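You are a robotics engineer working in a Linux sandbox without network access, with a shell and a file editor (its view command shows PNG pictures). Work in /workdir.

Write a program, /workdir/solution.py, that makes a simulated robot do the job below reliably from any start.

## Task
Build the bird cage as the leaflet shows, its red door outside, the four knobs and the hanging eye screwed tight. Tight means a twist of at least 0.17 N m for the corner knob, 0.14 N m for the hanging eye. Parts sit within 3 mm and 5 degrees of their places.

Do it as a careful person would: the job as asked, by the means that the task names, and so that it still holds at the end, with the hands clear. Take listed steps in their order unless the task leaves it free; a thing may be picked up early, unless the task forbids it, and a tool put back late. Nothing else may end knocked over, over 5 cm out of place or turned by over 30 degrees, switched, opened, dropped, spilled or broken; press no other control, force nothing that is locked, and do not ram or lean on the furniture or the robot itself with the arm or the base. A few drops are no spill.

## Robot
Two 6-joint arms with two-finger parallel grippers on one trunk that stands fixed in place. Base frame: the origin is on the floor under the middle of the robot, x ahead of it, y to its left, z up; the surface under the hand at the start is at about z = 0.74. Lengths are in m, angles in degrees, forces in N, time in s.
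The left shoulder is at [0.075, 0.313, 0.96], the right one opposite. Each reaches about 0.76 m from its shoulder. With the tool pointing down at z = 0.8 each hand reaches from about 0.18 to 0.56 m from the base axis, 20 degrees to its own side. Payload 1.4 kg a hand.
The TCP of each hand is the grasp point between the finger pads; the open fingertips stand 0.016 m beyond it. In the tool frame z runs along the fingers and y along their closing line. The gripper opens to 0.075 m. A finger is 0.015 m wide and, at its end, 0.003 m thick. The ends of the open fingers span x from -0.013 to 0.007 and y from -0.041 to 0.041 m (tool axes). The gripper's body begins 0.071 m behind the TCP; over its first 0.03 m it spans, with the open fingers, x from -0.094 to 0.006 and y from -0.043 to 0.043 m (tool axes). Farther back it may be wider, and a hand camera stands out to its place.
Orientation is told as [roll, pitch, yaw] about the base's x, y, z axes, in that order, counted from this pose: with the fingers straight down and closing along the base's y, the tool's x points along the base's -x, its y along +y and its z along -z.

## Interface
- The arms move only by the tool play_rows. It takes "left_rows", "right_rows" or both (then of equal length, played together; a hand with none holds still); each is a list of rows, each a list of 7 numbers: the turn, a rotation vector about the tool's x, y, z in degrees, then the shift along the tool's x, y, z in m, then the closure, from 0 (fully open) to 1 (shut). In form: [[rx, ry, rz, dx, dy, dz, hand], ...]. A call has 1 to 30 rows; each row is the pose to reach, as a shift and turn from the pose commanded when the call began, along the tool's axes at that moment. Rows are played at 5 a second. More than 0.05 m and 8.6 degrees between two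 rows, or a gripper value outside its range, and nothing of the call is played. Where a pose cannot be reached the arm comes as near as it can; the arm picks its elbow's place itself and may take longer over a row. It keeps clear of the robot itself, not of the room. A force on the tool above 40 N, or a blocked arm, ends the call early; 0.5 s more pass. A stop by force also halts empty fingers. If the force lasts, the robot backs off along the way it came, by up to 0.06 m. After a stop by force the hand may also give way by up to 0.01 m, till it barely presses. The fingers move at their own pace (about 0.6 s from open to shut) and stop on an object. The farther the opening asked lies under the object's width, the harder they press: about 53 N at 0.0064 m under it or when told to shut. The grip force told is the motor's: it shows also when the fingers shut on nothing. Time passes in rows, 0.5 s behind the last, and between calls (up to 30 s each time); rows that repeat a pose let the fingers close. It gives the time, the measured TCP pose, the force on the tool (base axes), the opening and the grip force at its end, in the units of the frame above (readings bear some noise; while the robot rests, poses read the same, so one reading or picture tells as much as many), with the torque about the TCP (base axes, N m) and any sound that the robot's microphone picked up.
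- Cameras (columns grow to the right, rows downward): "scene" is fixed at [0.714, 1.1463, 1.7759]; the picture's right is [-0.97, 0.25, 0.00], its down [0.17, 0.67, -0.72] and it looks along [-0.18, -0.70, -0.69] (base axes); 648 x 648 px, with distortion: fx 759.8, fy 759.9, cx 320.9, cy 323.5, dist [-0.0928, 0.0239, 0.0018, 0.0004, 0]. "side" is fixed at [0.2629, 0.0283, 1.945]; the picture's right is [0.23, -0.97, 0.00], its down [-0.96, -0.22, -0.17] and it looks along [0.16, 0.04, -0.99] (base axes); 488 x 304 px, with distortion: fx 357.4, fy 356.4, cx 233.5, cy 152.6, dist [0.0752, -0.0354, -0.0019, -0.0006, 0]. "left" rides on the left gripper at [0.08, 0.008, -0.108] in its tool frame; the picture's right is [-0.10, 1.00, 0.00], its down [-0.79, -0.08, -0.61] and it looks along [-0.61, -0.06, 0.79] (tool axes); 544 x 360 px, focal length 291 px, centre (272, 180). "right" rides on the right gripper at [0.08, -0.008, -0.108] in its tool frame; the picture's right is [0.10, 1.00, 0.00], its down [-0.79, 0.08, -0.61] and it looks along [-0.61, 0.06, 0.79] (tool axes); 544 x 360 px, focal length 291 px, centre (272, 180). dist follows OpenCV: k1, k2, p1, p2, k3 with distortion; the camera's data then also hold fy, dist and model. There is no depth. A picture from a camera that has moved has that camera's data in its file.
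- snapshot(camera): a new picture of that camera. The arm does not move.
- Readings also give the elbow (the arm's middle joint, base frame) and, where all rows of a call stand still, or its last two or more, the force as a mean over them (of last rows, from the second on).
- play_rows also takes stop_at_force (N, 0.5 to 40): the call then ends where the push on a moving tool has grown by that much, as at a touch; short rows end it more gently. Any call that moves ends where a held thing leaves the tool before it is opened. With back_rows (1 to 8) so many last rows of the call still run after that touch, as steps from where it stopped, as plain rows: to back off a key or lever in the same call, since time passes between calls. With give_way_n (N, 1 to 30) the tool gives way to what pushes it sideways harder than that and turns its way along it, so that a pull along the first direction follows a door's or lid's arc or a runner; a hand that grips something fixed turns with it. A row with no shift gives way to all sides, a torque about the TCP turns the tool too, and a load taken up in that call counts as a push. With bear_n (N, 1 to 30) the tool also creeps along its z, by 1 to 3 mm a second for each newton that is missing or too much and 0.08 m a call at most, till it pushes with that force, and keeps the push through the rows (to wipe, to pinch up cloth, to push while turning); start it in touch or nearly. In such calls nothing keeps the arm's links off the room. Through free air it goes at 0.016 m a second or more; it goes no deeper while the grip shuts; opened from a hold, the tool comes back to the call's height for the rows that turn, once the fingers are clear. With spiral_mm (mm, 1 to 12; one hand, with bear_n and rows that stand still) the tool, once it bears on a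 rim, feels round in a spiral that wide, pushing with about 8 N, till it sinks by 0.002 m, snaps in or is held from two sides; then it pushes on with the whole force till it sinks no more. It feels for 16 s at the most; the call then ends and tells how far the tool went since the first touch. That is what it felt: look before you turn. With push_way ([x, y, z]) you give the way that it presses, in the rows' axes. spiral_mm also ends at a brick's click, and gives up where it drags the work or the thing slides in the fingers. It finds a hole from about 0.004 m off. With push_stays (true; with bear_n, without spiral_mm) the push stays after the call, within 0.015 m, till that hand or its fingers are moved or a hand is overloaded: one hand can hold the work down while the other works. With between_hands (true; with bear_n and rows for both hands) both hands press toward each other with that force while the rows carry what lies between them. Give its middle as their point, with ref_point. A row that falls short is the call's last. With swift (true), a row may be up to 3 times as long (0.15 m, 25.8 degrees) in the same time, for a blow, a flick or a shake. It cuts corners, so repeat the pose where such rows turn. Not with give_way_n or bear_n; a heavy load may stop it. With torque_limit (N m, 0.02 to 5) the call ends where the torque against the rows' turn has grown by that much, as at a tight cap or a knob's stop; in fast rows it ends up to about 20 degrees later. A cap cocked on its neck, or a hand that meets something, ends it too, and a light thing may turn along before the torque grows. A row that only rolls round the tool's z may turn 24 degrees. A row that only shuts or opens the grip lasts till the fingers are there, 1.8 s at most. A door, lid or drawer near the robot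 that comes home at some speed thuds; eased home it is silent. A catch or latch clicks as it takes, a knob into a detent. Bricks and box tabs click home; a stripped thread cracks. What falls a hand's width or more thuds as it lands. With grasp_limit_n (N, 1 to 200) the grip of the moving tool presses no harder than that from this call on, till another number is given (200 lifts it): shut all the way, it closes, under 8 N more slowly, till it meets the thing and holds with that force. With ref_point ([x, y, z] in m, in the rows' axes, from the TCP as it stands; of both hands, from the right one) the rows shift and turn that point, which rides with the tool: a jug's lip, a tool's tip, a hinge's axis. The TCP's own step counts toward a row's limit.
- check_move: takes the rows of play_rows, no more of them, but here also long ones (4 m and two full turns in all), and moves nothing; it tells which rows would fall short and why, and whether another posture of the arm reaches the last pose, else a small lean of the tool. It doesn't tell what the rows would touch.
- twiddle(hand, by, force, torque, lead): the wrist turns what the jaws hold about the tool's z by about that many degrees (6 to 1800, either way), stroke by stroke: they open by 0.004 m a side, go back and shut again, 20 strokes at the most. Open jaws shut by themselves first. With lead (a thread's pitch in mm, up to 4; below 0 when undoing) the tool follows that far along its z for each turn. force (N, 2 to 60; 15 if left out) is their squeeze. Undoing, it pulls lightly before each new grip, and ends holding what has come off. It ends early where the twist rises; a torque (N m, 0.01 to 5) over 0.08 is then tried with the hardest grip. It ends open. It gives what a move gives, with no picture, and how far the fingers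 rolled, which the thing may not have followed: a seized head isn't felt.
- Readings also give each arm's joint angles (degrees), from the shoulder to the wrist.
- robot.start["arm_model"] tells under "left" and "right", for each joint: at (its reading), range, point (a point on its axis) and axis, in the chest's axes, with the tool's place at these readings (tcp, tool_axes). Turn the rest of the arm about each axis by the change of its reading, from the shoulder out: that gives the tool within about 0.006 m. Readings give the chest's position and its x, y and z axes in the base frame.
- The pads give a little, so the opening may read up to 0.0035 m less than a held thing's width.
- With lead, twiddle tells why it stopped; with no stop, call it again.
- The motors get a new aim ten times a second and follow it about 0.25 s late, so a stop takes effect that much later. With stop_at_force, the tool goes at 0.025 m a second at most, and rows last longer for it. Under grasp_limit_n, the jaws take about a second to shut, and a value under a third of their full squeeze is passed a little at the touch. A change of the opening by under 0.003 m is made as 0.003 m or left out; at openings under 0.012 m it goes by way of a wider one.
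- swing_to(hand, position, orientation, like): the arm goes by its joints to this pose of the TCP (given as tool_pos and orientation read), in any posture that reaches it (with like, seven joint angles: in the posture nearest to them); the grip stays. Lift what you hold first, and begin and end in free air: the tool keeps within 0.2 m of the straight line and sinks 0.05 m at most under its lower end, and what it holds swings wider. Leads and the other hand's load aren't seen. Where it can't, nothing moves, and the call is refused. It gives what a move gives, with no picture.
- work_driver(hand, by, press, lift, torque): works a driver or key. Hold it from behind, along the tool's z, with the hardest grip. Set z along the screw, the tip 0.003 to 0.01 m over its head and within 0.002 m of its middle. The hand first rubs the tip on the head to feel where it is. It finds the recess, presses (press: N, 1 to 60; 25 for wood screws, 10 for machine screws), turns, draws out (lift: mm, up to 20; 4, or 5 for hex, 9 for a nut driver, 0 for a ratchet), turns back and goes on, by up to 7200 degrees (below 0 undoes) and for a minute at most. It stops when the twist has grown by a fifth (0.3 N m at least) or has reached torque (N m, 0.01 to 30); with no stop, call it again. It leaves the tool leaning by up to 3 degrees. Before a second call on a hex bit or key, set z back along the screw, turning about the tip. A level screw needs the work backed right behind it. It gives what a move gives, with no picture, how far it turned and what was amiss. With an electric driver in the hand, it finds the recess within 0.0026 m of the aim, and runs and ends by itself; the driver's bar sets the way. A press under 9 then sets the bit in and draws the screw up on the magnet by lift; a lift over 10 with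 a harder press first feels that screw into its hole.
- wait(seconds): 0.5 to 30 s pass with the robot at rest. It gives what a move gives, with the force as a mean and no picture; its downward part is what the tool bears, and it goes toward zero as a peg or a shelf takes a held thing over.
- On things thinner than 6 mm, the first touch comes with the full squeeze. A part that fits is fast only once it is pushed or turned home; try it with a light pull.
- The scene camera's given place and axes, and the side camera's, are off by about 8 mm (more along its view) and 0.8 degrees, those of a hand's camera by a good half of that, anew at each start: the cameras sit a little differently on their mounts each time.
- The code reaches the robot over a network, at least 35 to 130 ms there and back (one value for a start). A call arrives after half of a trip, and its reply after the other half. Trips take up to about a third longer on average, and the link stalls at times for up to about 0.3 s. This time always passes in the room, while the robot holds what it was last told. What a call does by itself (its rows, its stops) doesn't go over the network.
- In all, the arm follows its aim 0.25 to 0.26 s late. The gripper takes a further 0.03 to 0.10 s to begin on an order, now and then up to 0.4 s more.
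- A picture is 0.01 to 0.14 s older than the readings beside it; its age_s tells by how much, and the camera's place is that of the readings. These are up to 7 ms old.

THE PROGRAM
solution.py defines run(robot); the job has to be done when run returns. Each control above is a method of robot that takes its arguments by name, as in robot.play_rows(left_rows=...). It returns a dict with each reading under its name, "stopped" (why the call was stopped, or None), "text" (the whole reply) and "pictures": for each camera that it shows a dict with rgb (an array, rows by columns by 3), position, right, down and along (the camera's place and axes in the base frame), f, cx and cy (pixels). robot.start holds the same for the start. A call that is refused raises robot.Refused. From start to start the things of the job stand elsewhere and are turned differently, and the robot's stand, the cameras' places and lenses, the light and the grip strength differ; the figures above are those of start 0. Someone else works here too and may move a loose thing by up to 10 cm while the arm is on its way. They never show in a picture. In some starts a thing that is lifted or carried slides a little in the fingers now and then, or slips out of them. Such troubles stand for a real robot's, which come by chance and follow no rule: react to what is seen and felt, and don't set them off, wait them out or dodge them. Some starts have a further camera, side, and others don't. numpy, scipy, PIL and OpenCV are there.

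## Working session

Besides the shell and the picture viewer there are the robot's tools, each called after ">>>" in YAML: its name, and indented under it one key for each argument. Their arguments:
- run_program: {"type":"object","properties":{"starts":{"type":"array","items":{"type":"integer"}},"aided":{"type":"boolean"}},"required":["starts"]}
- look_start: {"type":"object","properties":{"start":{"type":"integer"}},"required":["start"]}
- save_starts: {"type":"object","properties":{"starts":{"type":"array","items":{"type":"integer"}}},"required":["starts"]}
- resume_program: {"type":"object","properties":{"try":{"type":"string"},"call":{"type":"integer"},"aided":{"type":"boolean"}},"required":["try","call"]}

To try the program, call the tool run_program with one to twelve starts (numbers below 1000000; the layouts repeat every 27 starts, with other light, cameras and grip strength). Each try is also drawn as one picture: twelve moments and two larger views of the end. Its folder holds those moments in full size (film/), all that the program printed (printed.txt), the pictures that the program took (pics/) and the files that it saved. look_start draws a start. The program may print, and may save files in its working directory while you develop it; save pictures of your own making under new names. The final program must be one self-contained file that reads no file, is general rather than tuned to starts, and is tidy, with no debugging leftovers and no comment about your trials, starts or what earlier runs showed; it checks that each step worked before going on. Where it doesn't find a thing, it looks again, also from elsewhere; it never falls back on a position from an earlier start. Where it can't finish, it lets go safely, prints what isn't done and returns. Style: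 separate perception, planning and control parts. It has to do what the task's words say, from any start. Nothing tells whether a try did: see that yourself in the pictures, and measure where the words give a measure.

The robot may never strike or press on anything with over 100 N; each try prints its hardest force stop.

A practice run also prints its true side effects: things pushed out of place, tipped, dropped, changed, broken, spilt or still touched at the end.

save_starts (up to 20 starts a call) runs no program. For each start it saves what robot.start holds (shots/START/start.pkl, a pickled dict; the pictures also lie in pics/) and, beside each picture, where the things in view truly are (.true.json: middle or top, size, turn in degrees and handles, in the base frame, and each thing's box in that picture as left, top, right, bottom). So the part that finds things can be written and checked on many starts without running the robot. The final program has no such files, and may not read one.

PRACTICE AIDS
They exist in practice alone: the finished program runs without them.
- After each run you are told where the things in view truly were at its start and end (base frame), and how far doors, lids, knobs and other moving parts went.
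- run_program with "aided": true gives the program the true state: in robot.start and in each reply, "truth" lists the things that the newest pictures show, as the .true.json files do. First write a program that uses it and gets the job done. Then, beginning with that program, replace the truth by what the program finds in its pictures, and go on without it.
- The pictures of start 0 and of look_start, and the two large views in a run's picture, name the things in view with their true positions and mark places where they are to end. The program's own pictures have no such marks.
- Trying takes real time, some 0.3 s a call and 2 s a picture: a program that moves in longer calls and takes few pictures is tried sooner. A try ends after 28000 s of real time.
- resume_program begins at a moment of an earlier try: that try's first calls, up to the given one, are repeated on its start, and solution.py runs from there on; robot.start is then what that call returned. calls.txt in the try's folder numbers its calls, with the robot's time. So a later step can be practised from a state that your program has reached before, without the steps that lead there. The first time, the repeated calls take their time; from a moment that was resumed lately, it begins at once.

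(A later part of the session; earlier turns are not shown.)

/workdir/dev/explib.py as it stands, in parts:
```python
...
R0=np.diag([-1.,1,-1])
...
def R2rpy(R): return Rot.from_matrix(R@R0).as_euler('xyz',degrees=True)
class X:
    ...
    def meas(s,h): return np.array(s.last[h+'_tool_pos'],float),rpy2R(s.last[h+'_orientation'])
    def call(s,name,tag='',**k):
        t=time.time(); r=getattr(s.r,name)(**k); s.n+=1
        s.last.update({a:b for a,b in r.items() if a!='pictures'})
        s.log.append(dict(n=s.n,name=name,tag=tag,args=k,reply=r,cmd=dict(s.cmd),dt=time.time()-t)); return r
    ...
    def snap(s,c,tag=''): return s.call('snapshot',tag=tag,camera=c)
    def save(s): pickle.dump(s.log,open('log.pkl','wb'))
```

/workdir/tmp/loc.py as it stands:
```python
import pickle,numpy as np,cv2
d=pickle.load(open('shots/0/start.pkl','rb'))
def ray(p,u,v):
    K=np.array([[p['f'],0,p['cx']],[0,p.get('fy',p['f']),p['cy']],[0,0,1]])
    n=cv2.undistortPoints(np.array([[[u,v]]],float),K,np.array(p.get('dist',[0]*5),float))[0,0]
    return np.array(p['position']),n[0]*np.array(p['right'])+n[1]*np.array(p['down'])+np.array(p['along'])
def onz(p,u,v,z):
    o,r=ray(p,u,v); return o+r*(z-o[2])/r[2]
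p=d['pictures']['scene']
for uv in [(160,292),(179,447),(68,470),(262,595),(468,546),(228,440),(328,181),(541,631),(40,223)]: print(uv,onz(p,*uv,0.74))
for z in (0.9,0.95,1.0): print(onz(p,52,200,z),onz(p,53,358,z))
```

```bash
cd /workdir/dev; cat > kin0.py <<'E'
import pickle,numpy as np
from scipy.spatial.transform import Rotation as Rot
d=pickle.load(open('../shots/0/start.pkl','rb'))
for s in (0,1,5):
  d=pickle.load(open(f'../shots/{s}/start.pkl','rb'))
  for h in ('left','right'):
    m=d['arm_model'][h]
    P=np.array(m['point']);A=np.array(m['axis']);at=np.array(m['at']);tcp=np.array(m['tcp']);T=np.array(m['tool_axes']).T
    # bring to zero
    Rr=np.eye(3);t=np.zeros(3);P2=[];A2=[]
    for i in range(7):
        P2.append(Rr@P[i]+t);A2.append(Rr@A[i])
        if np.linalg.norm(A[i])<.5: continue
        Ri=Rot.from_rotvec(A[i]/np.linalg.norm(A[i])*np.radians(-at[i])).as_matrix()
        t=t+Rr@(P[i]-Ri@P[i]);Rr=Rr@Ri
    np.set_printoptions(precision=4,suppress=True)
    if s==0: print(h);print(np.hstack([P2,A2]));print(Rr@T)
    print(Rr@tcp+t,m['range'])
E
python3 kin0.py
```

```text
left
[[ 0.06    0.3    -0.0409  0.      0.     -1.    ]
 [ 0.08    0.2999 -0.     -0.      1.      0.    ]
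 [ 0.08    0.2999 -0.      0.      0.      0.    ]
 [ 0.08    0.3     0.264  -0.      1.     -0.    ]
 [ 0.0201  0.2999  0.5091 -0.      1.     -0.    ]
 [-0.0194  0.2999  0.5831 -1.     -0.      0.    ]
 [ 0.0201  0.2646  0.5831  0.0001  1.      0.0001]]
[[ 1.      0.0001 -0.0001]
 [-0.     -0.0001 -1.    ]
 [-0.0001  1.     -0.0001]]
[0.0641 0.1337 0.5831] [[-148.0, 173.0], [-88.0, 118.0], [0.0, 0.0], [2.0, 175.0], [-88.0, 88.0], [2.0, 178.0], [-118.0, 118.0]]
right
[[ 0.06   -0.3    -0.0409  0.      0.      1.    ]
 [ 0.0799 -0.3     0.     -0.      1.      0.    ]
 [ 0.0799 -0.3     0.      0.      0.      0.    ]
 [ 0.08   -0.3     0.264  -0.      1.     -0.    ]
 [ 0.02   -0.3     0.509  -0.      1.     -0.    ]
 [-0.0196 -0.3     0.5831  1.      0.     -0.    ]
 [ 0.02   -0.2647  0.5831 -0.0001  1.      0.    ]]
[[ 1.     -0.0001 -0.0001]
 [ 0.0001  0.      1.    ]
 [-0.0001 -1.      0.    ]]
[ 0.0639 -0.1337  0.583 ] [[-148.0, 173.0], [-88.0, 118.0], [0.0, 0.0], [2.0, 175.0], [-88.0, 88.0], [2.0, 178.0], [-118.0, 118.0]]
[0.064  0.1337 0.5829] [[-148.0, 173.0], [-88.0, 118.0], [0.0, 0.0], [2.0, 175.0], [-88.0, 88.0], [2.0, 178.0], [-118.0, 118.0]]
[ 0.064  -0.1336  0.583 ] [[-148.0, 173.0], [-88.0, 118.0], [0.0, 0.0], [2.0, 175.0], [-88.0, 88.0], [2.0, 178.0], [-118.0, 118.0]]
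[0.064  0.1337 0.5831] [[-148.0, 173.0], [-88.0, 118.0], [0.0, 0.0], [2.0, 175.0], [-88.0, 88.0], [2.0, 178.0], [-118.0, 118.0]]
[ 0.064  -0.1337  0.583 ] [[-148.0, 173.0], [-88.0, 118.0], [0.0, 0.0], [2.0, 175.0], [-88.0, 88.0], [2.0, 178.0], [-118.0, 118.0]]
```

View /workdir/runs/003_start0/pics/011_left.png

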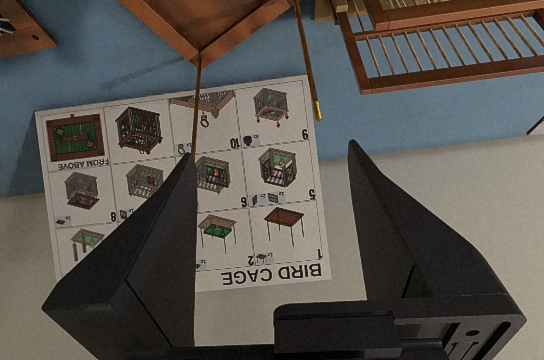

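```bash
cd /workdir/dev; cat >> explib.py <<'E'
LIM=np.array([[-148,173],[-88,118],[2,175],[-88,88],[2,178],[-118,118.]])
def Rx(a): c,s=np.cos(a),np.sin(a); return np.array([[1,0,0],[0,c,-s],[0,s,c]])
def Ry(a): c,s=np.cos(a),np.sin(a); return np.array([[c,0,s],[0,1,0],[-s,0,c]])
def Rz(a): c,s=np.cos(a),np.sin(a); return np.array([[c,-s,0],[s,c,0],[0,0,1]])
def fk(h,q):
    g=1 if h=='left' else -1; q=np.radians(q)
    R=Rz(-g*q[0]); p=np.array([.06,.3*g,.96])+R@[.02,0,0]
    R=R@Ry(q[1]); p=p+R@[0,0,.264]
    R=R@Ry(q[2]); p=p+R@[-.06,0,.245]
    R=R@Ry(q[3]); p=p+R@[0,0,.0741]
    R=R@Rx(-g*q[4])@Ry(q[5])@Rx(g*np.pi/2)
    return p+R@[.044,0,.1663],R
def ik(h,p,R):
    g=1 if h=='left' else -1
    W=np.array(p)-R@[.044,0,.1663]-[.06,.3*g,.96]
    az=np.arctan2(W[1],W[0]); Q=Rz(-az)@R; z=Q[:,2]
    q5=np.arccos(np.clip(-g*z[1],-1,1)); phi=np.arctan2(z[0],z[2])
    if phi<-np.pi/4: phi+=2*np.pi
    M=(Ry(phi)@Rx(-g*q5)).T@Q@Rx(-g*np.pi/2); q6=np.arctan2(M[0,2],M[0,0])
    r=np.hypot(W[0],W[1])-.02-.0741*np.sin(phi); hz=W[2]-.0741*np.cos(phi)
    a,b=.264,np.hypot(.06,.245); c=(r*r+hz*hz-a*a-b*b)/(2*a*b)
    if abs(c)>1: return None
    e=np.arccos(c); q2=np.arctan2(r,hz)-np.arctan2(b*np.sin(e),a+b*np.cos(e)); q3=e+np.arctan2(.06,.245)
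    q=np.degrees([-g*az,q2,q3,phi-q2-q3,q5,q6])
    return q
def okq(q,m=2): return q is not None and (q>LIM[:,0]+m).all() and (q<LIM[:,1]-m).all()
def jmove(x,h,p,R,g=None):
    p0,Rc=x.cmd[h]; q0=ik(h,p0,Rc); q1=ik(h,p,R)
    if not okq(q1): print('unreachable',p,q1); return None
    if g is not None: x.grip[h]=g
    n=1
    while True:
        P=[fk(h,q0+(q1-q0)*i/n) for i in range(n+1)]
        if all(np.linalg.norm(a[0]-b[0])<.04 and Rot.from_matrix(a[1].T@b[1]).magnitude()<np.radians(7) for a,b in zip(P,P[1:])): break
        n+=1
    P=P[1:]+[P[-1]]*2
    while P:
        p0,Rc=x.cmd[h]
        rows=[[*map(float,Rot.from_matrix(Rc.T@b).as_rotvec(degrees=True)),*map(float,Rc.T@(a-p0)),x.grip[h]] for a,b in P[:30]]
        x.cmd[h]=P[:30][-1]; P=P[30:]
        r=x.call('play_rows',**{h+'_rows':rows})
        if r['stopped']: print('STOP',r['stopped']); x.cmd[h]=x.meas(h); return r
    return r
CAMP={'left':np.array([.08,.008,-.108]),'right':np.array([.08,-.008,-.108])}
def toolR(pitch,yaw,roll=0): return Rz(np.radians(yaw))@Ry(-np.radians(pitch))@R0@Rz(np.radians(roll))
def lookpose(h,target,dist,pitch,yaw,roll=0,off=20):
    R=toolR(pitch,yaw,roll); d=R@[-np.sin(np.radians(off)),0,np.cos(np.radians(off))]
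    return np.array(target)-dist*d-R@CAMP[h],R
E
cat > t.py <<'E'
from explib import *
import pickle
for s in (0,3):
  d=pickle.load(open(f'../shots/{s}/start.pkl','rb'))
  for h in ('left','right'):
    q=np.array(d[h+'_joint angles'])[[0,1,3,4,5,6]]
    p,R=fk(h,q); print(p,d[h+'_tool_pos'],R2rpy(R),d[h+'_orientation'],ik(h,p,R)-q)
for z,xx in ((0.93,0.81),(0.86,0.77),(0.78,0.725)):
  for y in (0.18,0.08,-0.02,-0.12):
    for h in ('left','right'):
      best=None
      for dist in np.arange(.17,.4,.01):
        for pit in range(10,80,5):
          for yaw in range(-40,41,10):
            p,R=lookpose(h,[xx,y,z],dist,pit,yaw)
            cam=p+R@CAMP[h]
            if okq(ik(h,p,R)) and cam[2]>0.97 and best is None: best=(dist,pit,yaw,p.round(3),cam.round(3))
      print(z,y,h,best)
E
python3 t.py
```

```text
[0.23294738 0.49722861 0.96661275] [0.2327, 0.4971, 0.967] [0.58918003 0.39098821 0.20262119] [0.6, 0.3, 0.3] [7.10542736e-15 8.88178420e-16 0.00000000e+00 1.42108547e-14
 0.00000000e+00 1.42108547e-14]
[ 0.2651951  -0.05932175  1.00194947] [0.2651, -0.0593, 1.0021] [-0.63076652  0.36350645 -0.00077919] [-0.6, 0.3, 0.1] [ 0.00000000e+00 -7.10542736e-15  4.26325641e-14 -1.42108547e-14
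  0.00000000e+00  0.00000000e+00]
[0.25609705 0.47142245 0.96631307] [0.2559, 0.4717, 0.9664] [0.66339074 0.09954837 0.10214712] [0.7, 0.1, 0.2] [ 7.10542736e-15  8.88178420e-16  0.00000000e+00 -1.42108547e-14
  0.00000000e+00  0.00000000e+00]
[ 0.30711733 -0.13368172  0.99932745] [0.3073, -0.1338, 0.9995] [-0.01183532 -0.58297311  0.0987512 ] [0.0, -0.6, 0.1] [ 0.00000000e+00 -1.77635684e-14  1.42108547e-14  0.00000000e+00
  0.00000000e+00  3.55271368e-15]
0.93 0.18 left (np.float64(0.24000000000000007), 55, -10, array([0.713, 0.189, 0.996]), array([0.582, 0.22 , 0.992]))
0.93 0.18 right (np.float64(0.3600000000000002), 60, 30, array([0.615, 0.076, 1.008]), array([0.503, 0.003, 0.993]))
0.93 0.08 left (np.float64(0.24000000000000007), 60, -30, array([0.717, 0.124, 0.987]), array([0.605, 0.198, 0.972]))
0.93 0.08 right (np.float64(0.30000000000000016), 60, 30, array([0.666, 0.006, 0.997]), array([ 0.554, -0.068,  0.982]))
0.93 -0.02 left (np.float64(0.27000000000000013), 60, -30, array([0.691, 0.039, 0.992]), array([0.58 , 0.113, 0.977]))
0.93 -0.02 right (np.float64(0.2600000000000001), 60, 20, array([ 0.692, -0.054,  0.99 ]), array([ 0.569, -0.108,  0.975]))
0.93 -0.12 left (np.float64(0.3200000000000002), 60, -30, array([ 0.649, -0.036,  1.001]), array([0.537, 0.038, 0.986]))
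0.93 -0.12 right (np.float64(0.24000000000000007), 60, 0, array([ 0.707, -0.112,  0.987]), array([ 0.574, -0.12 ,  0.972]))
0.86 0.18 left (np.float64(0.27000000000000013), 45, -30, array([0.669, 0.229, 0.954]), array([0.558, 0.302, 0.974]))
0.86 0.18 right (np.float64(0.3700000000000002), 50, 30, array([0.581, 0.08 , 0.978]), array([0.469, 0.006, 0.987]))
0.86 0.08 left (np.float64(0.27000000000000013), 45, -20, array([0.662, 0.111, 0.954]), array([0.54 , 0.164, 0.974]))
0.86 0.08 right (np.float64(0.3300000000000002), 50, 20, array([0.602, 0.027, 0.965]), array([ 0.479, -0.026,  0.973]))
0.86 -0.02 left (np.float64(0.3200000000000002), 45, -30, array([0.63 , 0.052, 0.975]), array([0.519, 0.125, 0.995]))
0.86 -0.02 right (np.float64(0.30000000000000016), 45, 20, array([ 0.637, -0.06 ,  0.967]), array([ 0.515, -0.113,  0.987]))
0.86 -0.12 left (np.float64(0.3300000000000002), 50, -40, array([ 0.63 , -0.013,  0.965]), array([0.532, 0.079, 0.973]))
0.86 -0.12 right (np.float64(0.27000000000000013), 45, 0, array([ 0.658, -0.112,  0.954]), array([ 0.525, -0.12 ,  0.974]))
0.78 0.18 left (np.float64(0.30000000000000016), 30, -30, array([0.629, 0.226, 0.919]), array([0.526, 0.295, 0.973]))
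0.78 0.18 right (np.float64(0.39000000000000024), 40, 30, array([0.542, 0.083, 0.944]), array([0.432, 0.011, 0.975]))
0.78 0.08 left (np.float64(0.3300000000000002), 30, -20, array([0.601, 0.117, 0.939]), array([0.487, 0.166, 0.992]))
0.78 0.08 right (np.float64(0.3700000000000002), 35, 30, array([ 0.569, -0.001,  0.95 ]), array([ 0.463, -0.072,  0.992]))
0.78 -0.02 left (np.float64(0.3400000000000002), 35, -40, array([0.604, 0.071, 0.932]), array([0.512, 0.159, 0.975]))
0.78 -0.02 right (np.float64(0.3400000000000002), 35, 10, array([ 0.575, -0.038,  0.932]), array([ 0.451, -0.068,  0.975]))
0.78 -0.12 left (np.float64(0.3800000000000002), 40, -40, array([0.568, 0.001, 0.939]), array([0.473, 0.092, 0.97 ]))
0.78 -0.12 right (np.float64(0.31000000000000016), 30, 10, array([ 0.611, -0.132,  0.926]), array([ 0.491, -0.161,  0.979]))
```

```bash
cd /workdir; cat > tmp/loc2.py <<'E'
exec(open('tmp/loc.py').read().split("p=d[")[0])
for s,uv in ((7,(160,494)),(14,(148,456)),(4,(210,472)),(8,(219,535)),(15,(173,488))):
    d=pickle.load(open(f'shots/{s}/start.pkl','rb')); print(s,onz(d['pictures']['scene'],*uv,0.74))
E
python3 tmp/loc2.py
```

```text
7 [0.73790859 0.26388974 0.74      ]
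14 [0.7325908  0.18076584 0.74      ]
4 [0.71805858 0.20752704 0.74      ]
8 [0.72242695 0.34079045 0.74      ]
15 [0.73214761 0.3881736  0.74      ]
```

```bash
cd /workdir/dev; cat >> explib.py <<'E'
def bestlook(h,target,zmin,pits=range(-10,80,5),yaws=range(-60,61,10),rolls=(0,),off=20,d0=.1,tipz=None):
    for dist in np.arange(d0,.45,.01):
        for pit in pits:
            for yaw in yaws:
              for roll in rolls:
                p,R=lookpose(h,target,dist,pit,yaw,roll,off)
                cam=p+R@CAMP[h]
                if okq(ik(h,p,R),3) and cam[2]>zmin+.025 and p[2]>(zmin if tipz is None else tipz)+.02: return p,R
def home(x,h):
    g=1 if h=='left' else -1
    jmove(x,h,[.36,.33*g,1.1],toolR(40,0))
def view(x,h,tag,target,zmin,**k):
    b=bestlook(h,target,zmin,**k)
    if b is None: print('no view',tag); return
    jmove(x,h,*b); r=x.snap(h,tag); print(x.n,tag,b[0].round(3),np.linalg.norm(b[0]+b[1]@CAMP[h]-target).round(3))
E
cat > e2.py <<'E'
def run(robot):
    x=X(robot)
    home(x,'left');home(x,'right')
    for z,xx in ((0.93,0.83),(0.86,0.79),(0.78,0.745)):
        for y in (0.285,0.185,0.085,-0.015):
            view(x,'left',f'leaf {z} {y}',[xx,y,z],0.945,off=24,yaws=[0,-10,-20,-30,-40],d0=.19)
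    home(x,'left')
    for pit in (0,20,40):
        view(x,'left','posts',[.33,.43,.9],.915,pits=[pit],yaws=[0,30,-30,60],rolls=(0,90,-90))
    for pit,yaw in ((0,0),(30,0),(30,-40),(30,40)):
        view(x,'left','panels',[.49,.38,.86],.915,pits=[pit],yaws=[yaw])
    for pit,yaw in ((0,0),(20,30),(0,60)):
        view(x,'left','perch',[.42,.53,.8],.915,pits=[pit],yaws=[yaw])
    home(x,'left')
    for pit,yaw in ((0,0),(20,-40),(30,-20)):
        view(x,'left','base',[.5,.13,.76],.945,pits=[pit],yaws=[yaw])
    home(x,'left')
    for pit,yaw in ((0,0),(0,60),(20,40),(-15,0)):
        view(x,'right','tray',[.33,-.14,.75],.78,pits=[pit],yaws=[yaw])
    for pit,yaw in ((0,0),(0,30),(20,20),(40,20)):
        view(x,'right','roof',[.54,-.17,.77],.81,pits=[pit],yaws=[yaw],d0=.17)
    for pit,yaw in ((0,0),(30,0)):
        view(x,'right','cup',[.48,-.36,.755],.785,pits=[pit],yaws=[yaw])
    home(x,'right')
    x.snap('scene');x.snap('side')
    x.save()
E
cat explib.py e2.py > ../solution.py
```

```text
(no output)
```

>>> run_program:
  starts: [8]

```text
start 8: the program ran to its end; ended at 85 s after 70 calls; force stops 0; side effects: none; picture: runs/004_start8/film.png
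truly, at the start (base frame, m): cage base middle [0.501, 0.132, 0.838], turned -147.0 degrees; cage floor insert middle [0.33, -0.139, 0.753], turned -86.0 degrees; short cage panel middle [0.4, 0.38, 0.823], turned -90.0 degrees; short cage panel middle [0.46, 0.38, 0.823], turned -90.0 degrees; doorway cage panel middle [0.515, 0.38, 0.823], turned -90.0 degrees; long cage panel middle [0.58, 0.38, 0.823], turned -90.0 degrees; cage door middle [0.31, 0.6, 0.745], turned -180.0 degrees; corner post middle [0.33, 0.465, 0.828], turned -90.0 degrees; corner post middle [0.33, 0.408, 0.828], turned -90.0 degrees; corner post middle [0.33, 0.351, 0.828], turned -90.0 degrees; corner post middle [0.33, 0.294, 0.828], turned -90.0 degrees; perch middle [0.38, 0.528, 0.787], turned -90.0 degrees; seed cup middle [0.485, -0.362, 0.755], turned -1.0 degrees; perch middle [0.46, 0.528, 0.787], turned -90.0 degrees; seed cup middle [0.297, -0.313, 0.755], turned 91.0 degrees; cage roof middle [0.539, -0.169, 0.771], turned 177.0 degrees
truly, at the end (base frame, m): cage base middle [0.501, 0.132, 0.838], turned -147.0 degrees; cage floor insert middle [0.33, -0.139, 0.753], turned -86.0 degrees; short cage panel middle [0.4, 0.38, 0.823], turned -90.0 degrees; short cage panel middle [0.46, 0.38, 0.823], turned -90.0 degrees; doorway cage panel middle [0.515, 0.38, 0.823], turned -90.0 degrees; long cage panel middle [0.58, 0.38, 0.823], turned -90.0 degrees; cage door middle [0.31, 0.6, 0.745], turned -180.0 degrees; corner post middle [0.33, 0.465, 0.828], turned -90.0 degrees; corner post middle [0.33, 0.408, 0.828], turned -90.0 degrees; corner post middle [0.33, 0.351, 0.828], turned -90.0 degrees; corner post middle [0.33, 0.294, 0.828], turned -90.0 degrees; perch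 middle [0.38, 0.528, 0.787], turned -90.0 degrees; seed cup middle [0.485, -0.362, 0.755], turned -1.0 degrees; perch middle [0.46, 0.528, 0.787], turned -90.0 degrees; seed cup middle [0.297, -0.313, 0.755], turned 91.0 degrees; cage roof middle [0.539, -0.169, 0.771], turned 177.0 degrees
4 leaf 0.93 0.285 [0.729 0.277 0.979] 0.24
6 leaf 0.93 0.185 [0.719 0.196 0.981] 0.25
8 leaf 0.93 0.085 [0.69  0.102 0.987] 0.28
10 leaf 0.93 -0.015 [0.668 0.036 0.993] 0.31
12 leaf 0.86 0.285 [0.633 0.277 0.969] 0.32
14 leaf 0.86 0.185 [0.633 0.177 0.969] 0.32
16 leaf 0.86 0.085 [0.64  0.131 0.969] 0.32
18 leaf 0.86 -0.015 [0.598 0.011 0.966] 0.35
20 leaf 0.78 0.285 [0.576 0.277 0.965] 0.38
22 leaf 0.78 0.185 [0.576 0.177 0.965] 0.38
24 leaf 0.78 0.085 [0.563 0.143 0.985] 0.41
26 leaf 0.78 -0.015 [0.546 0.049 0.967] 0.41
29 posts [0.355 0.422 0.942] 0.16
31 posts [0.346 0.422 0.941] 0.15
33 posts [0.339 0.422 0.939] 0.14
no view panels
35 panels [0.46  0.372 0.935] 0.2
37 panels [0.462 0.393 0.935] 0.2
39 panels [0.472 0.355 0.935] 0.2
41 perch [0.411 0.522 0.936] 0.26
43 perch [0.365 0.489 0.94 ] 0.28
45 perch [0.422 0.518 0.936] 0.26
no view base
48 base [0.399 0.205 0.969] 0.37
50 base [0.318 0.188 0.97 ] 0.41
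53 tray [ 0.352 -0.132  0.802] 0.17
55 tray [ 0.334 -0.117  0.802] 0.17
57 tray [ 0.327 -0.132  0.806] 0.17
59 tray [ 0.364 -0.132  0.804] 0.18
no view roof
no view roof
61 roof [ 0.534 -0.164  0.834] 0.18
63 roof [ 0.505 -0.174  0.834] 0.19
65 cup [ 0.502 -0.352  0.807] 0.17
67 cup [ 0.473 -0.352  0.811] 0.17
```

```bash
cd /workdir/dev; cat > mont.py <<'E'
import sys,pickle,cv2,numpy as np
def pics(run):
    L=pickle.load(open(f'/workdir/runs/{run}/log.pkl','rb'))
    return {l['n']:list(l['reply']['pictures'].values())[0] for l in L if l['reply'].get('pictures')}
def mont(ims,cols,out='/workdir/tmp/a.png',labels=None):
    h=max(i.shape[0] for i in ims);w=max(i.shape[1] for i in ims)
    rows=(len(ims)+cols-1)//cols; M=np.zeros((rows*h,cols*w,3),np.uint8)
    for k,i in enumerate(ims):
        M[k//cols*h:k//cols*h+i.shape[0],k%cols*w:k%cols*w+i.shape[1]]=i
        if labels: cv2.putText(M,str(labels[k]),(k%cols*w+3,k//cols*h+14),0,.5,(255,255,0),1)
    cv2.imwrite(out,M[...,::-1])
if __name__=='__main__':
    P=pics(sys.argv[1]); ns=[int(a) for a in sys.argv[3:]]
    mont([P[n]['rgb'] for n in ns],int(sys.argv[2]),labels=ns)
E
python3 mont.py 004_start8 3 4 6 8 14 16 22
```

```text
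(no output)
```

View /workdir/tmp/a.png

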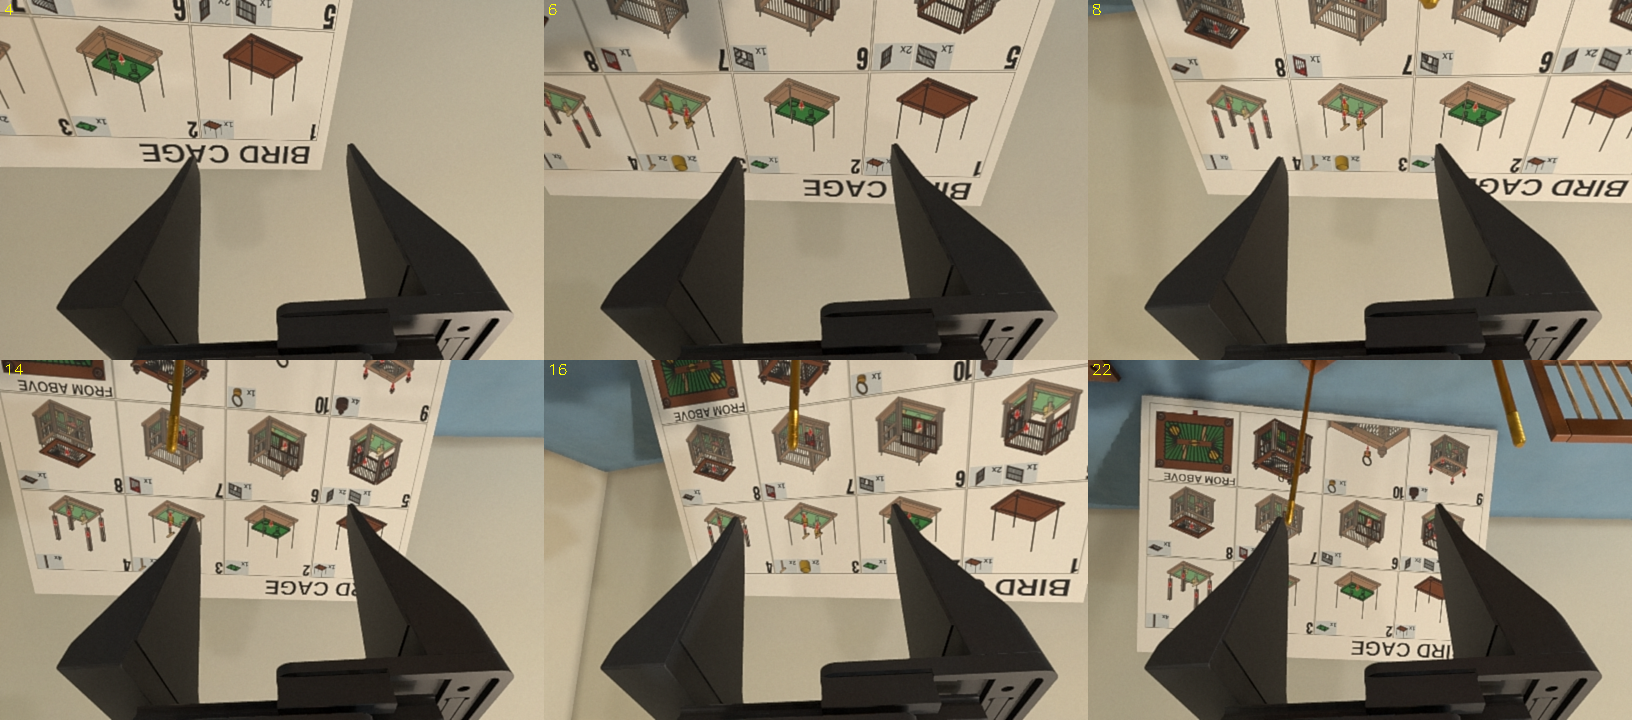

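```bash
cd /workdir/dev; python3 -c "
from mont import *
P=pics('004_start8')
def c(n,u,v,s=55,k=4): 
    a=cv2.copyMakeBorder(P[n]['rgb'],100,100,100,100,0)[v+100-s:v+100+s,u+100-s:u+100+s][::-1,::-1]
    return cv2.resize(a,(400,400),interpolation=cv2.INTER_LANCZOS4)
mont([c(6,260,115),c(8,265,115),c(8,150,115),c(16,490,65),c(16,368,70),c(14,172,80,50),c(22,195,85,50),c(22,105,80,50)],4)
mont([P[n]['rgb'] for n in (29,33,35,37,41,43,48,53,57,61,63,65)],3,'/workdir/tmp/b.png',(29,33,35,37,41,43,48,53,57,61,63,65))
"
```

```text
(no output)
```

View /workdir/tmp/a.png

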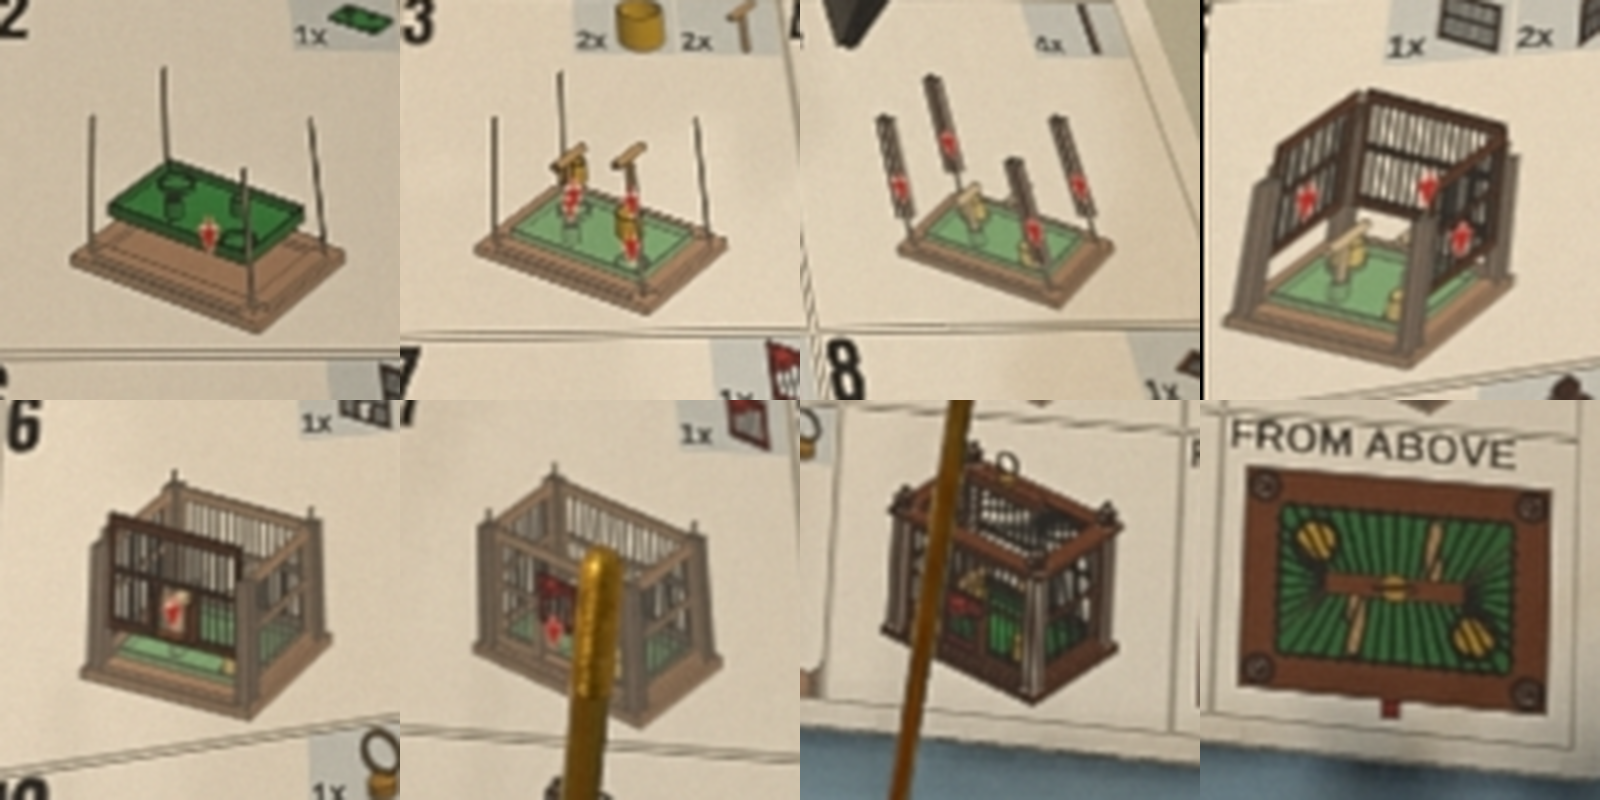

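View /workdir/tmp/b.png

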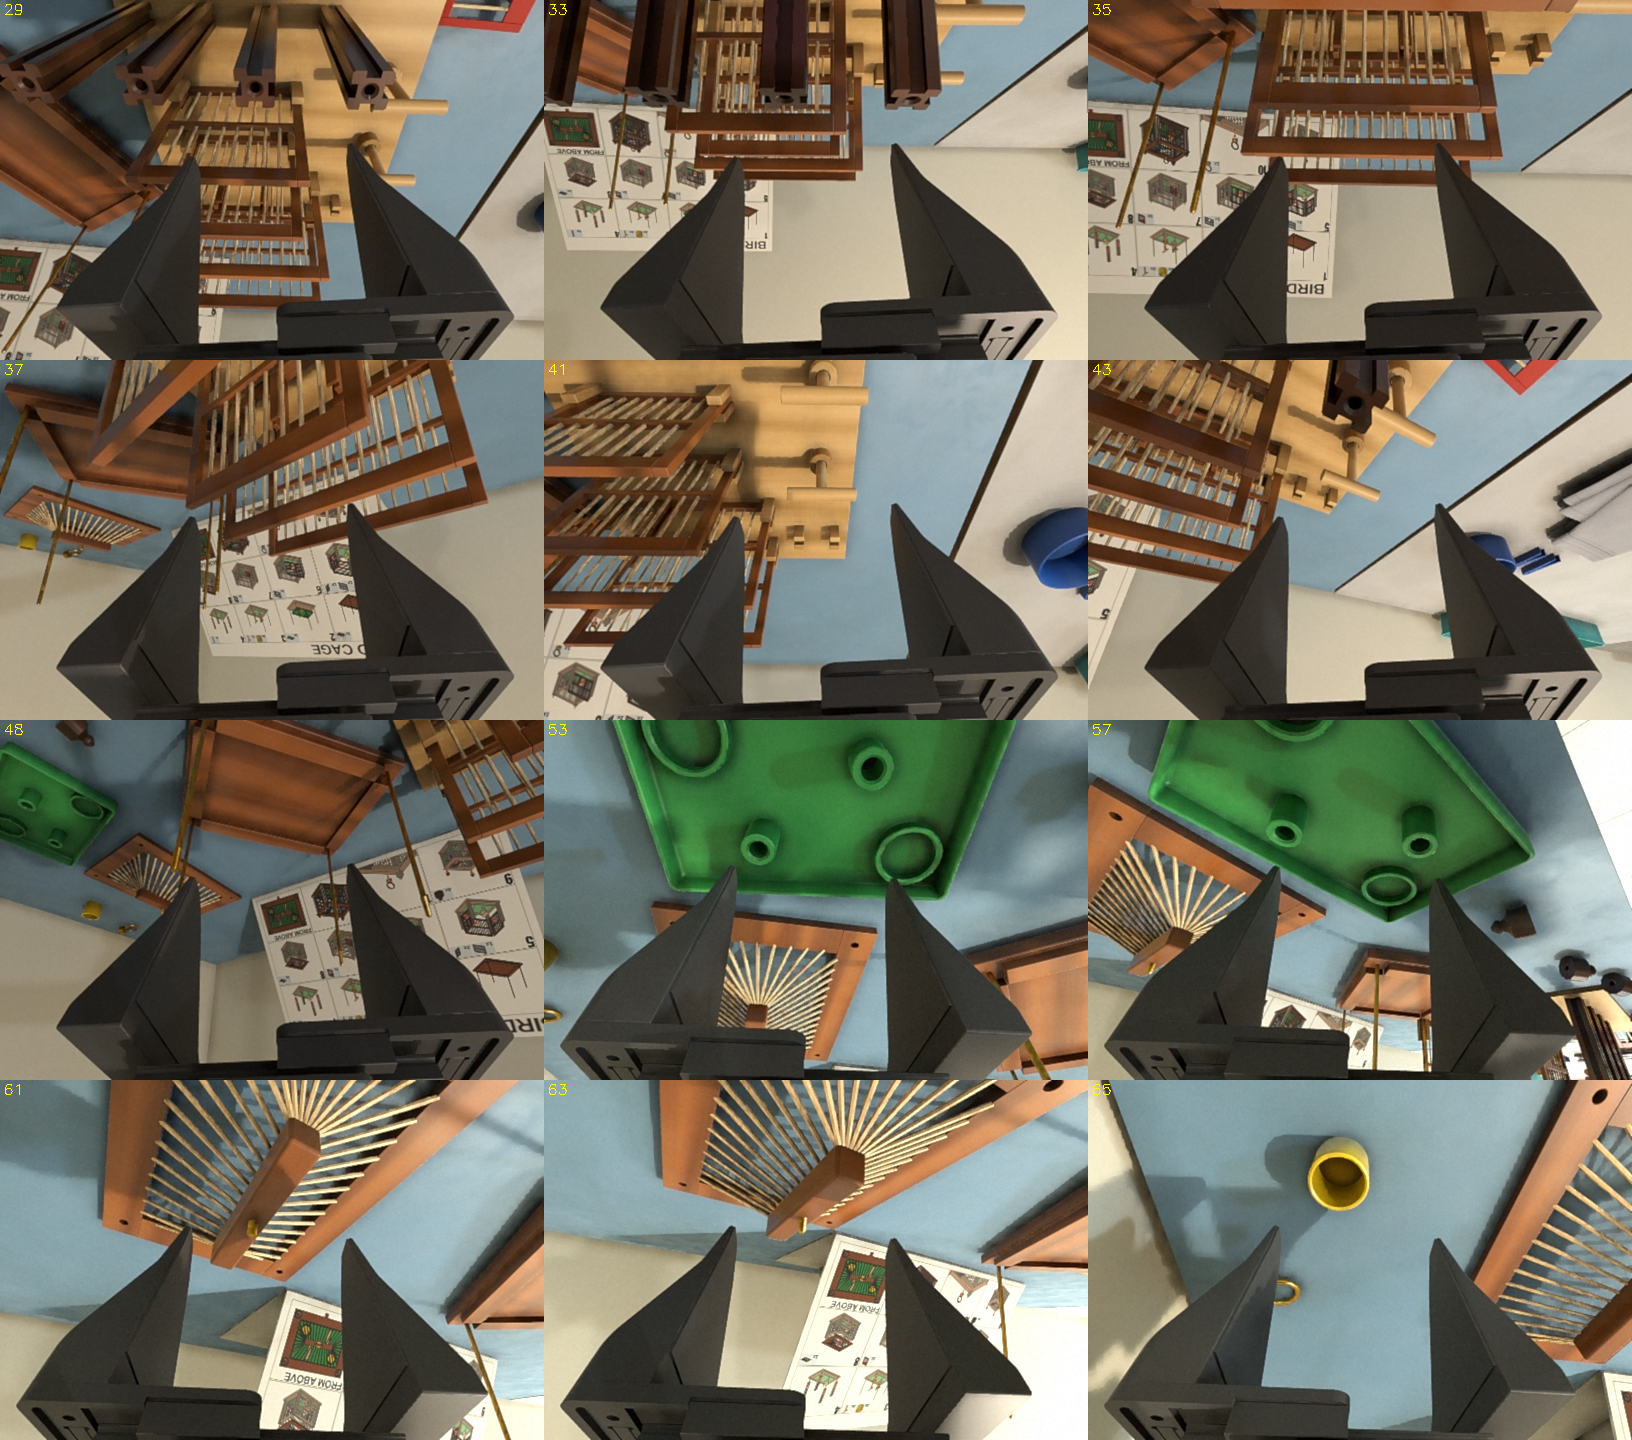

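```bash
cd /workdir
cd dev; python3 -c "
from mont import *
import pickle
L=pickle.load(open('/workdir/runs/004_start8/log.pkl','rb'))
print(sum(l['dt'] for l in L))
P=pics('004_start8')
def c(n,u,v,s=55): 
    a=cv2.copyMakeBorder(P[n]['rgb'],100,100,100,100,0)[v+100-s:v+100+s,u+100-s:u+100+s]
    a=(255*(a/255.)**.7).astype(np.uint8)
    return cv2.resize(a,(400,400),interpolation=cv2.INTER_LANCZOS4)
mont([c(29,256,80,35),c(57,425,205,35),c(57,505,255,40),c(48,380,55,40),c(41,270,180,35),c(41,278,120,45),c(35,130,50,55),c(61,252,150,30)],4)
"; python3 -c "
import cv2;print(cv2.imread('/workdir/runs/004_start8/film.png').shape, cv2.imread('/workdir/runs/004_start8/film/00_0s.png').shape)"
```

```text
29.20763921737671
(1000, 1280, 3) (400, 640, 3)
```

View /workdir/tmp/a.png

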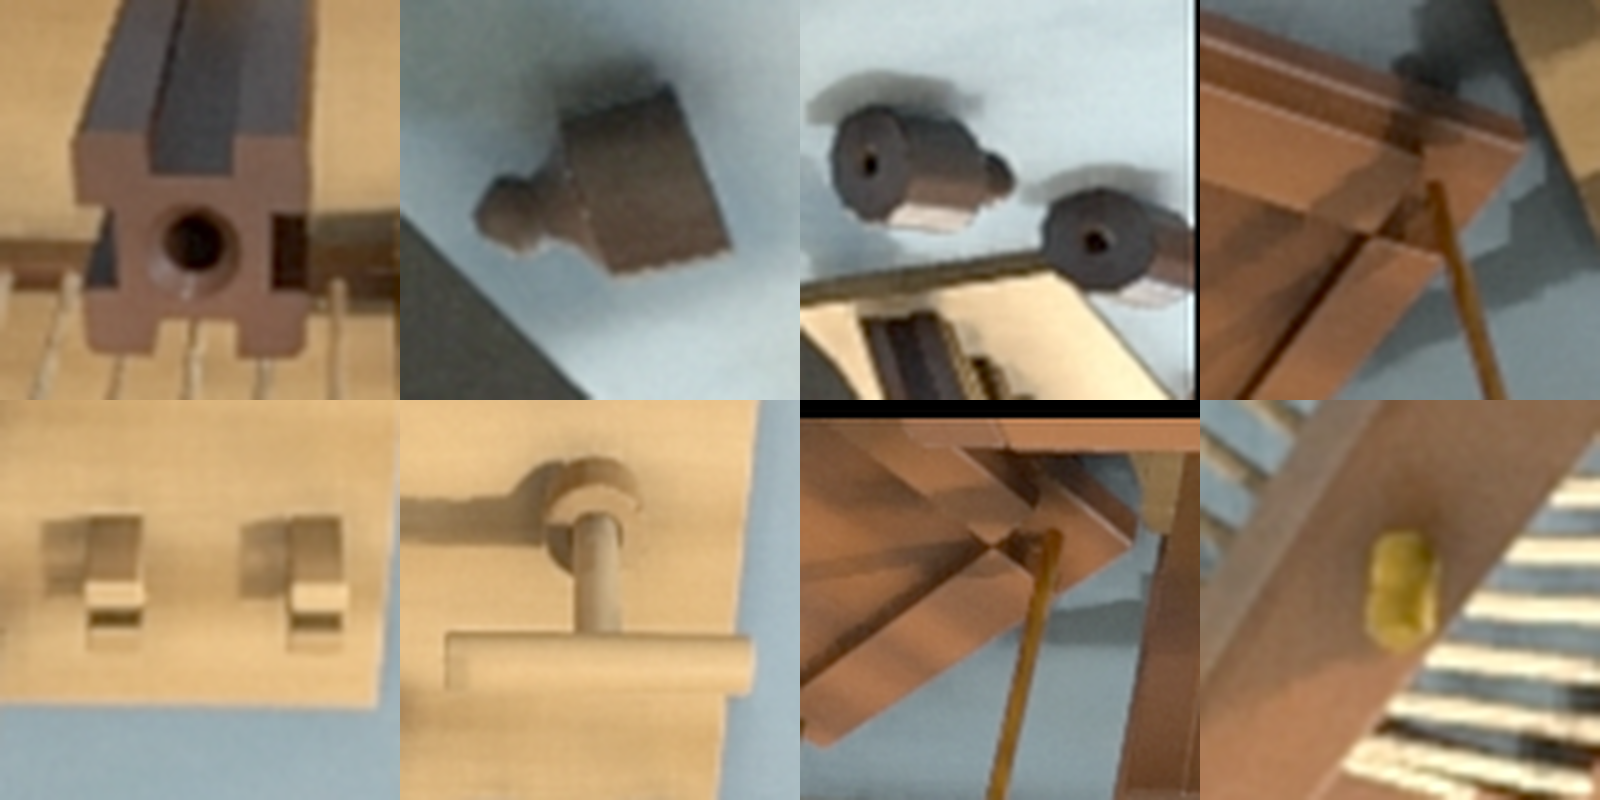

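```bash
cd /workdir/dev; cat > tmp_find.py <<'E'
import pickle,numpy as np,cv2
from mont import mont
ims=[]
for s in (3,6,19,23):
    d=pickle.load(open(f'../shots/{s}/start.pkl','rb'))
    p=d['pictures']['scene']
    K=np.array([[p['f'],0,p['cx']],[0,p['fy'],p['cy']],[0,0,1]]); R=np.array([p['right'],p['down'],p['along']])
    ys,xs=np.meshgrid(np.arange(.7,-.65,-.0018),np.arange(.85,.25,-.0018))
    P=np.stack([xs,ys,xs*0+.75],-1).reshape(-1,3)
    uv=cv2.projectPoints(P,cv2.Rodrigues(R)[0],-R@p['position'],K,np.array(p['dist']))[0].reshape(*xs.shape,2).astype('f')
    im=cv2.remap(p['rgb'],uv,None,1)
    for y in np.arange(.6,-.61,-.1): cv2.putText(im,'|%.1f'%y,(int((.7-y)/.0018),330),0,.35,(255,255,255))
    for x in np.arange(.8,.29,-.1): cv2.putText(im,'-%.1f'%x,(0,int((.85-x)/.0018)+4),0,.35,(255,255,255))
    ims.append(im)
mont(ims,2,labels=(3,6,19,23))
E
python3 tmp_find.py
```

```text
(no output)
```

View /workdir/tmp/a.png

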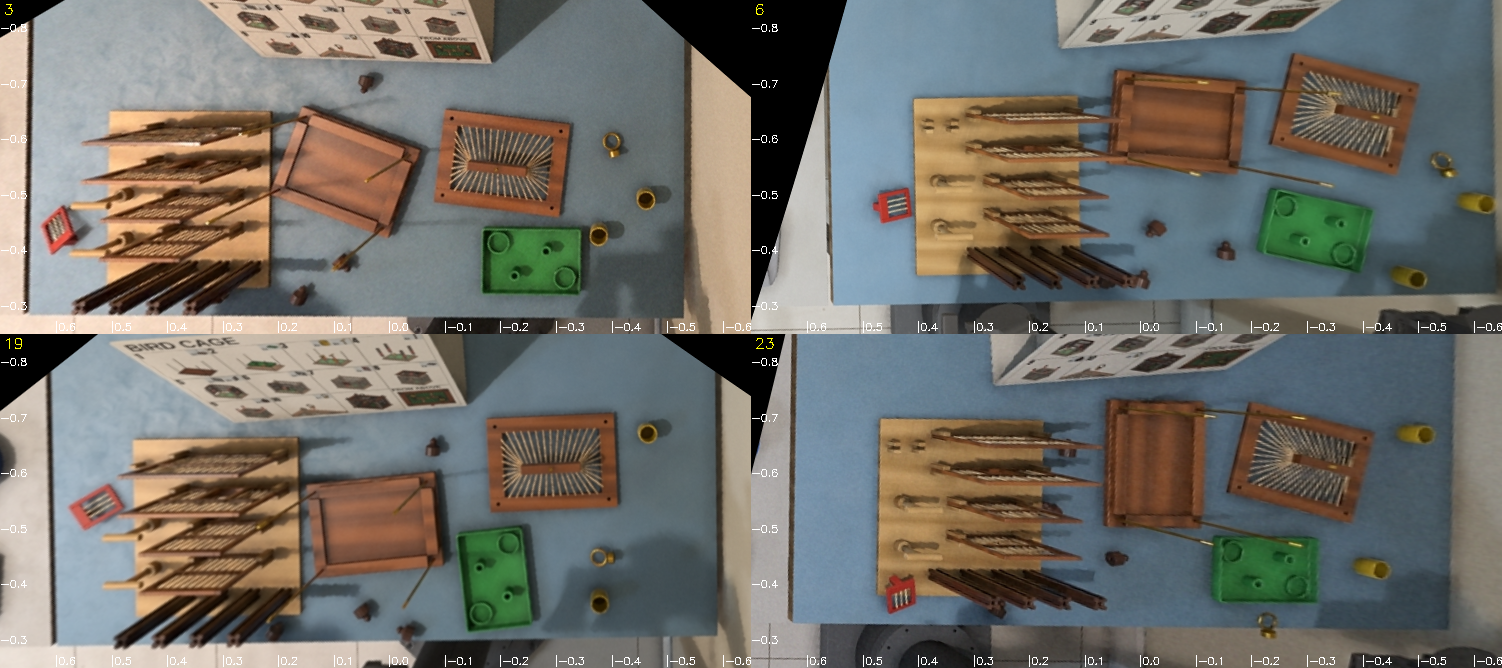

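```bash
cd /workdir/dev; cat > e3.py <<'E'
def run(robot):
    x=X(robot)
    home(x,'left');home(x,'right')
    for pit,yaw,roll in ((0,0,0),(30,-20,0),(40,20,0),(20,-60,0),(10,90,0),(0,-100,0)):
        view(x,'right','eye',[.45,-.38,.75],.775,pits=[pit],yaws=[yaw],rolls=[roll],d0=.07,off=17)
    jmove(x,'right',[.4,-.25,.95],toolR(10,0))
    for pit,yaw in ((0,0),(0,60),(20,0),(0,-60),(35,10)):
        view(x,'right','tray',[.41,-.18,.75],.8,pits=[pit],yaws=[yaw],d0=.2,off=24)
    for pit,yaw in ((20,0),(30,-20),(30,20),(45,0)):
        view(x,'right','roof',[.6,-.29,.76],.83,pits=[pit],yaws=[yaw],d0=.2,off=22)
    jmove(x,'right',[.33,-.15,.95],toolR(10,0))
    for pit,yaw in ((0,0),(0,60),(25,30),(30,60),(0,100)):
        view(x,'right','knob',[.33,-.025,.75],.775,pits=[pit],yaws=[yaw],d0=.07,off=17)
    jmove(x,'right',[.33,-.1,1.0],toolR(10,30))
    for pit,yaw in ((10,30),(20,20),(20,50)):
        view(x,'right','base',[.49,.03,.76],.945,pits=[pit],yaws=[yaw],d0=.07,off=22)
    home(x,'right')
    jmove(x,'left',[.4,.55,1.],toolR(20,20))
    for pit,yaw in ((15,20),(30,20),(40,30),(20,60),(20,-20)):
        view(x,'left','door',[.54,.53,.75],.78,pits=[pit],yaws=[yaw],d0=.07,off=17)
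    for pit,yaw in ((20,-60),(35,-45),(20,-90),(35,-70)):
        view(x,'left','perch',[.47,.43,.79],.8,pits=[pit],yaws=[yaw],d0=.2,off=20,tipz=.84)
    jmove(x,'left',[.4,.5,1.],toolR(20,0))
    for pit,yaw,t in ((20,0,[.56,.28,.82]),(30,-30,[.56,.28,.82]),(30,-60,[.56,.3,.82]),(30,30,[.56,.28,.82]),(20,-60,[.45,.28,.82]),(0,0,[.42,.28,.82]),(0,-90,[.42,.28,.82]),(0,60,[.42,.28,.82]),(0,-45,[.42,.33,.82]),(20,45,[.42,.33,.82]),(20,-40,[.49,.03,.76]),(10,-60,[.47,.08,.76])):
        view(x,'left','rack',t,.94,pits=[pit],yaws=[yaw],d0=.1,off=20)
    home(x,'left')
    x.snap('scene');x.snap('side')
    x.save()
E
cat explib.py e3.py > ../solution.py
```

```text
(no output)
```

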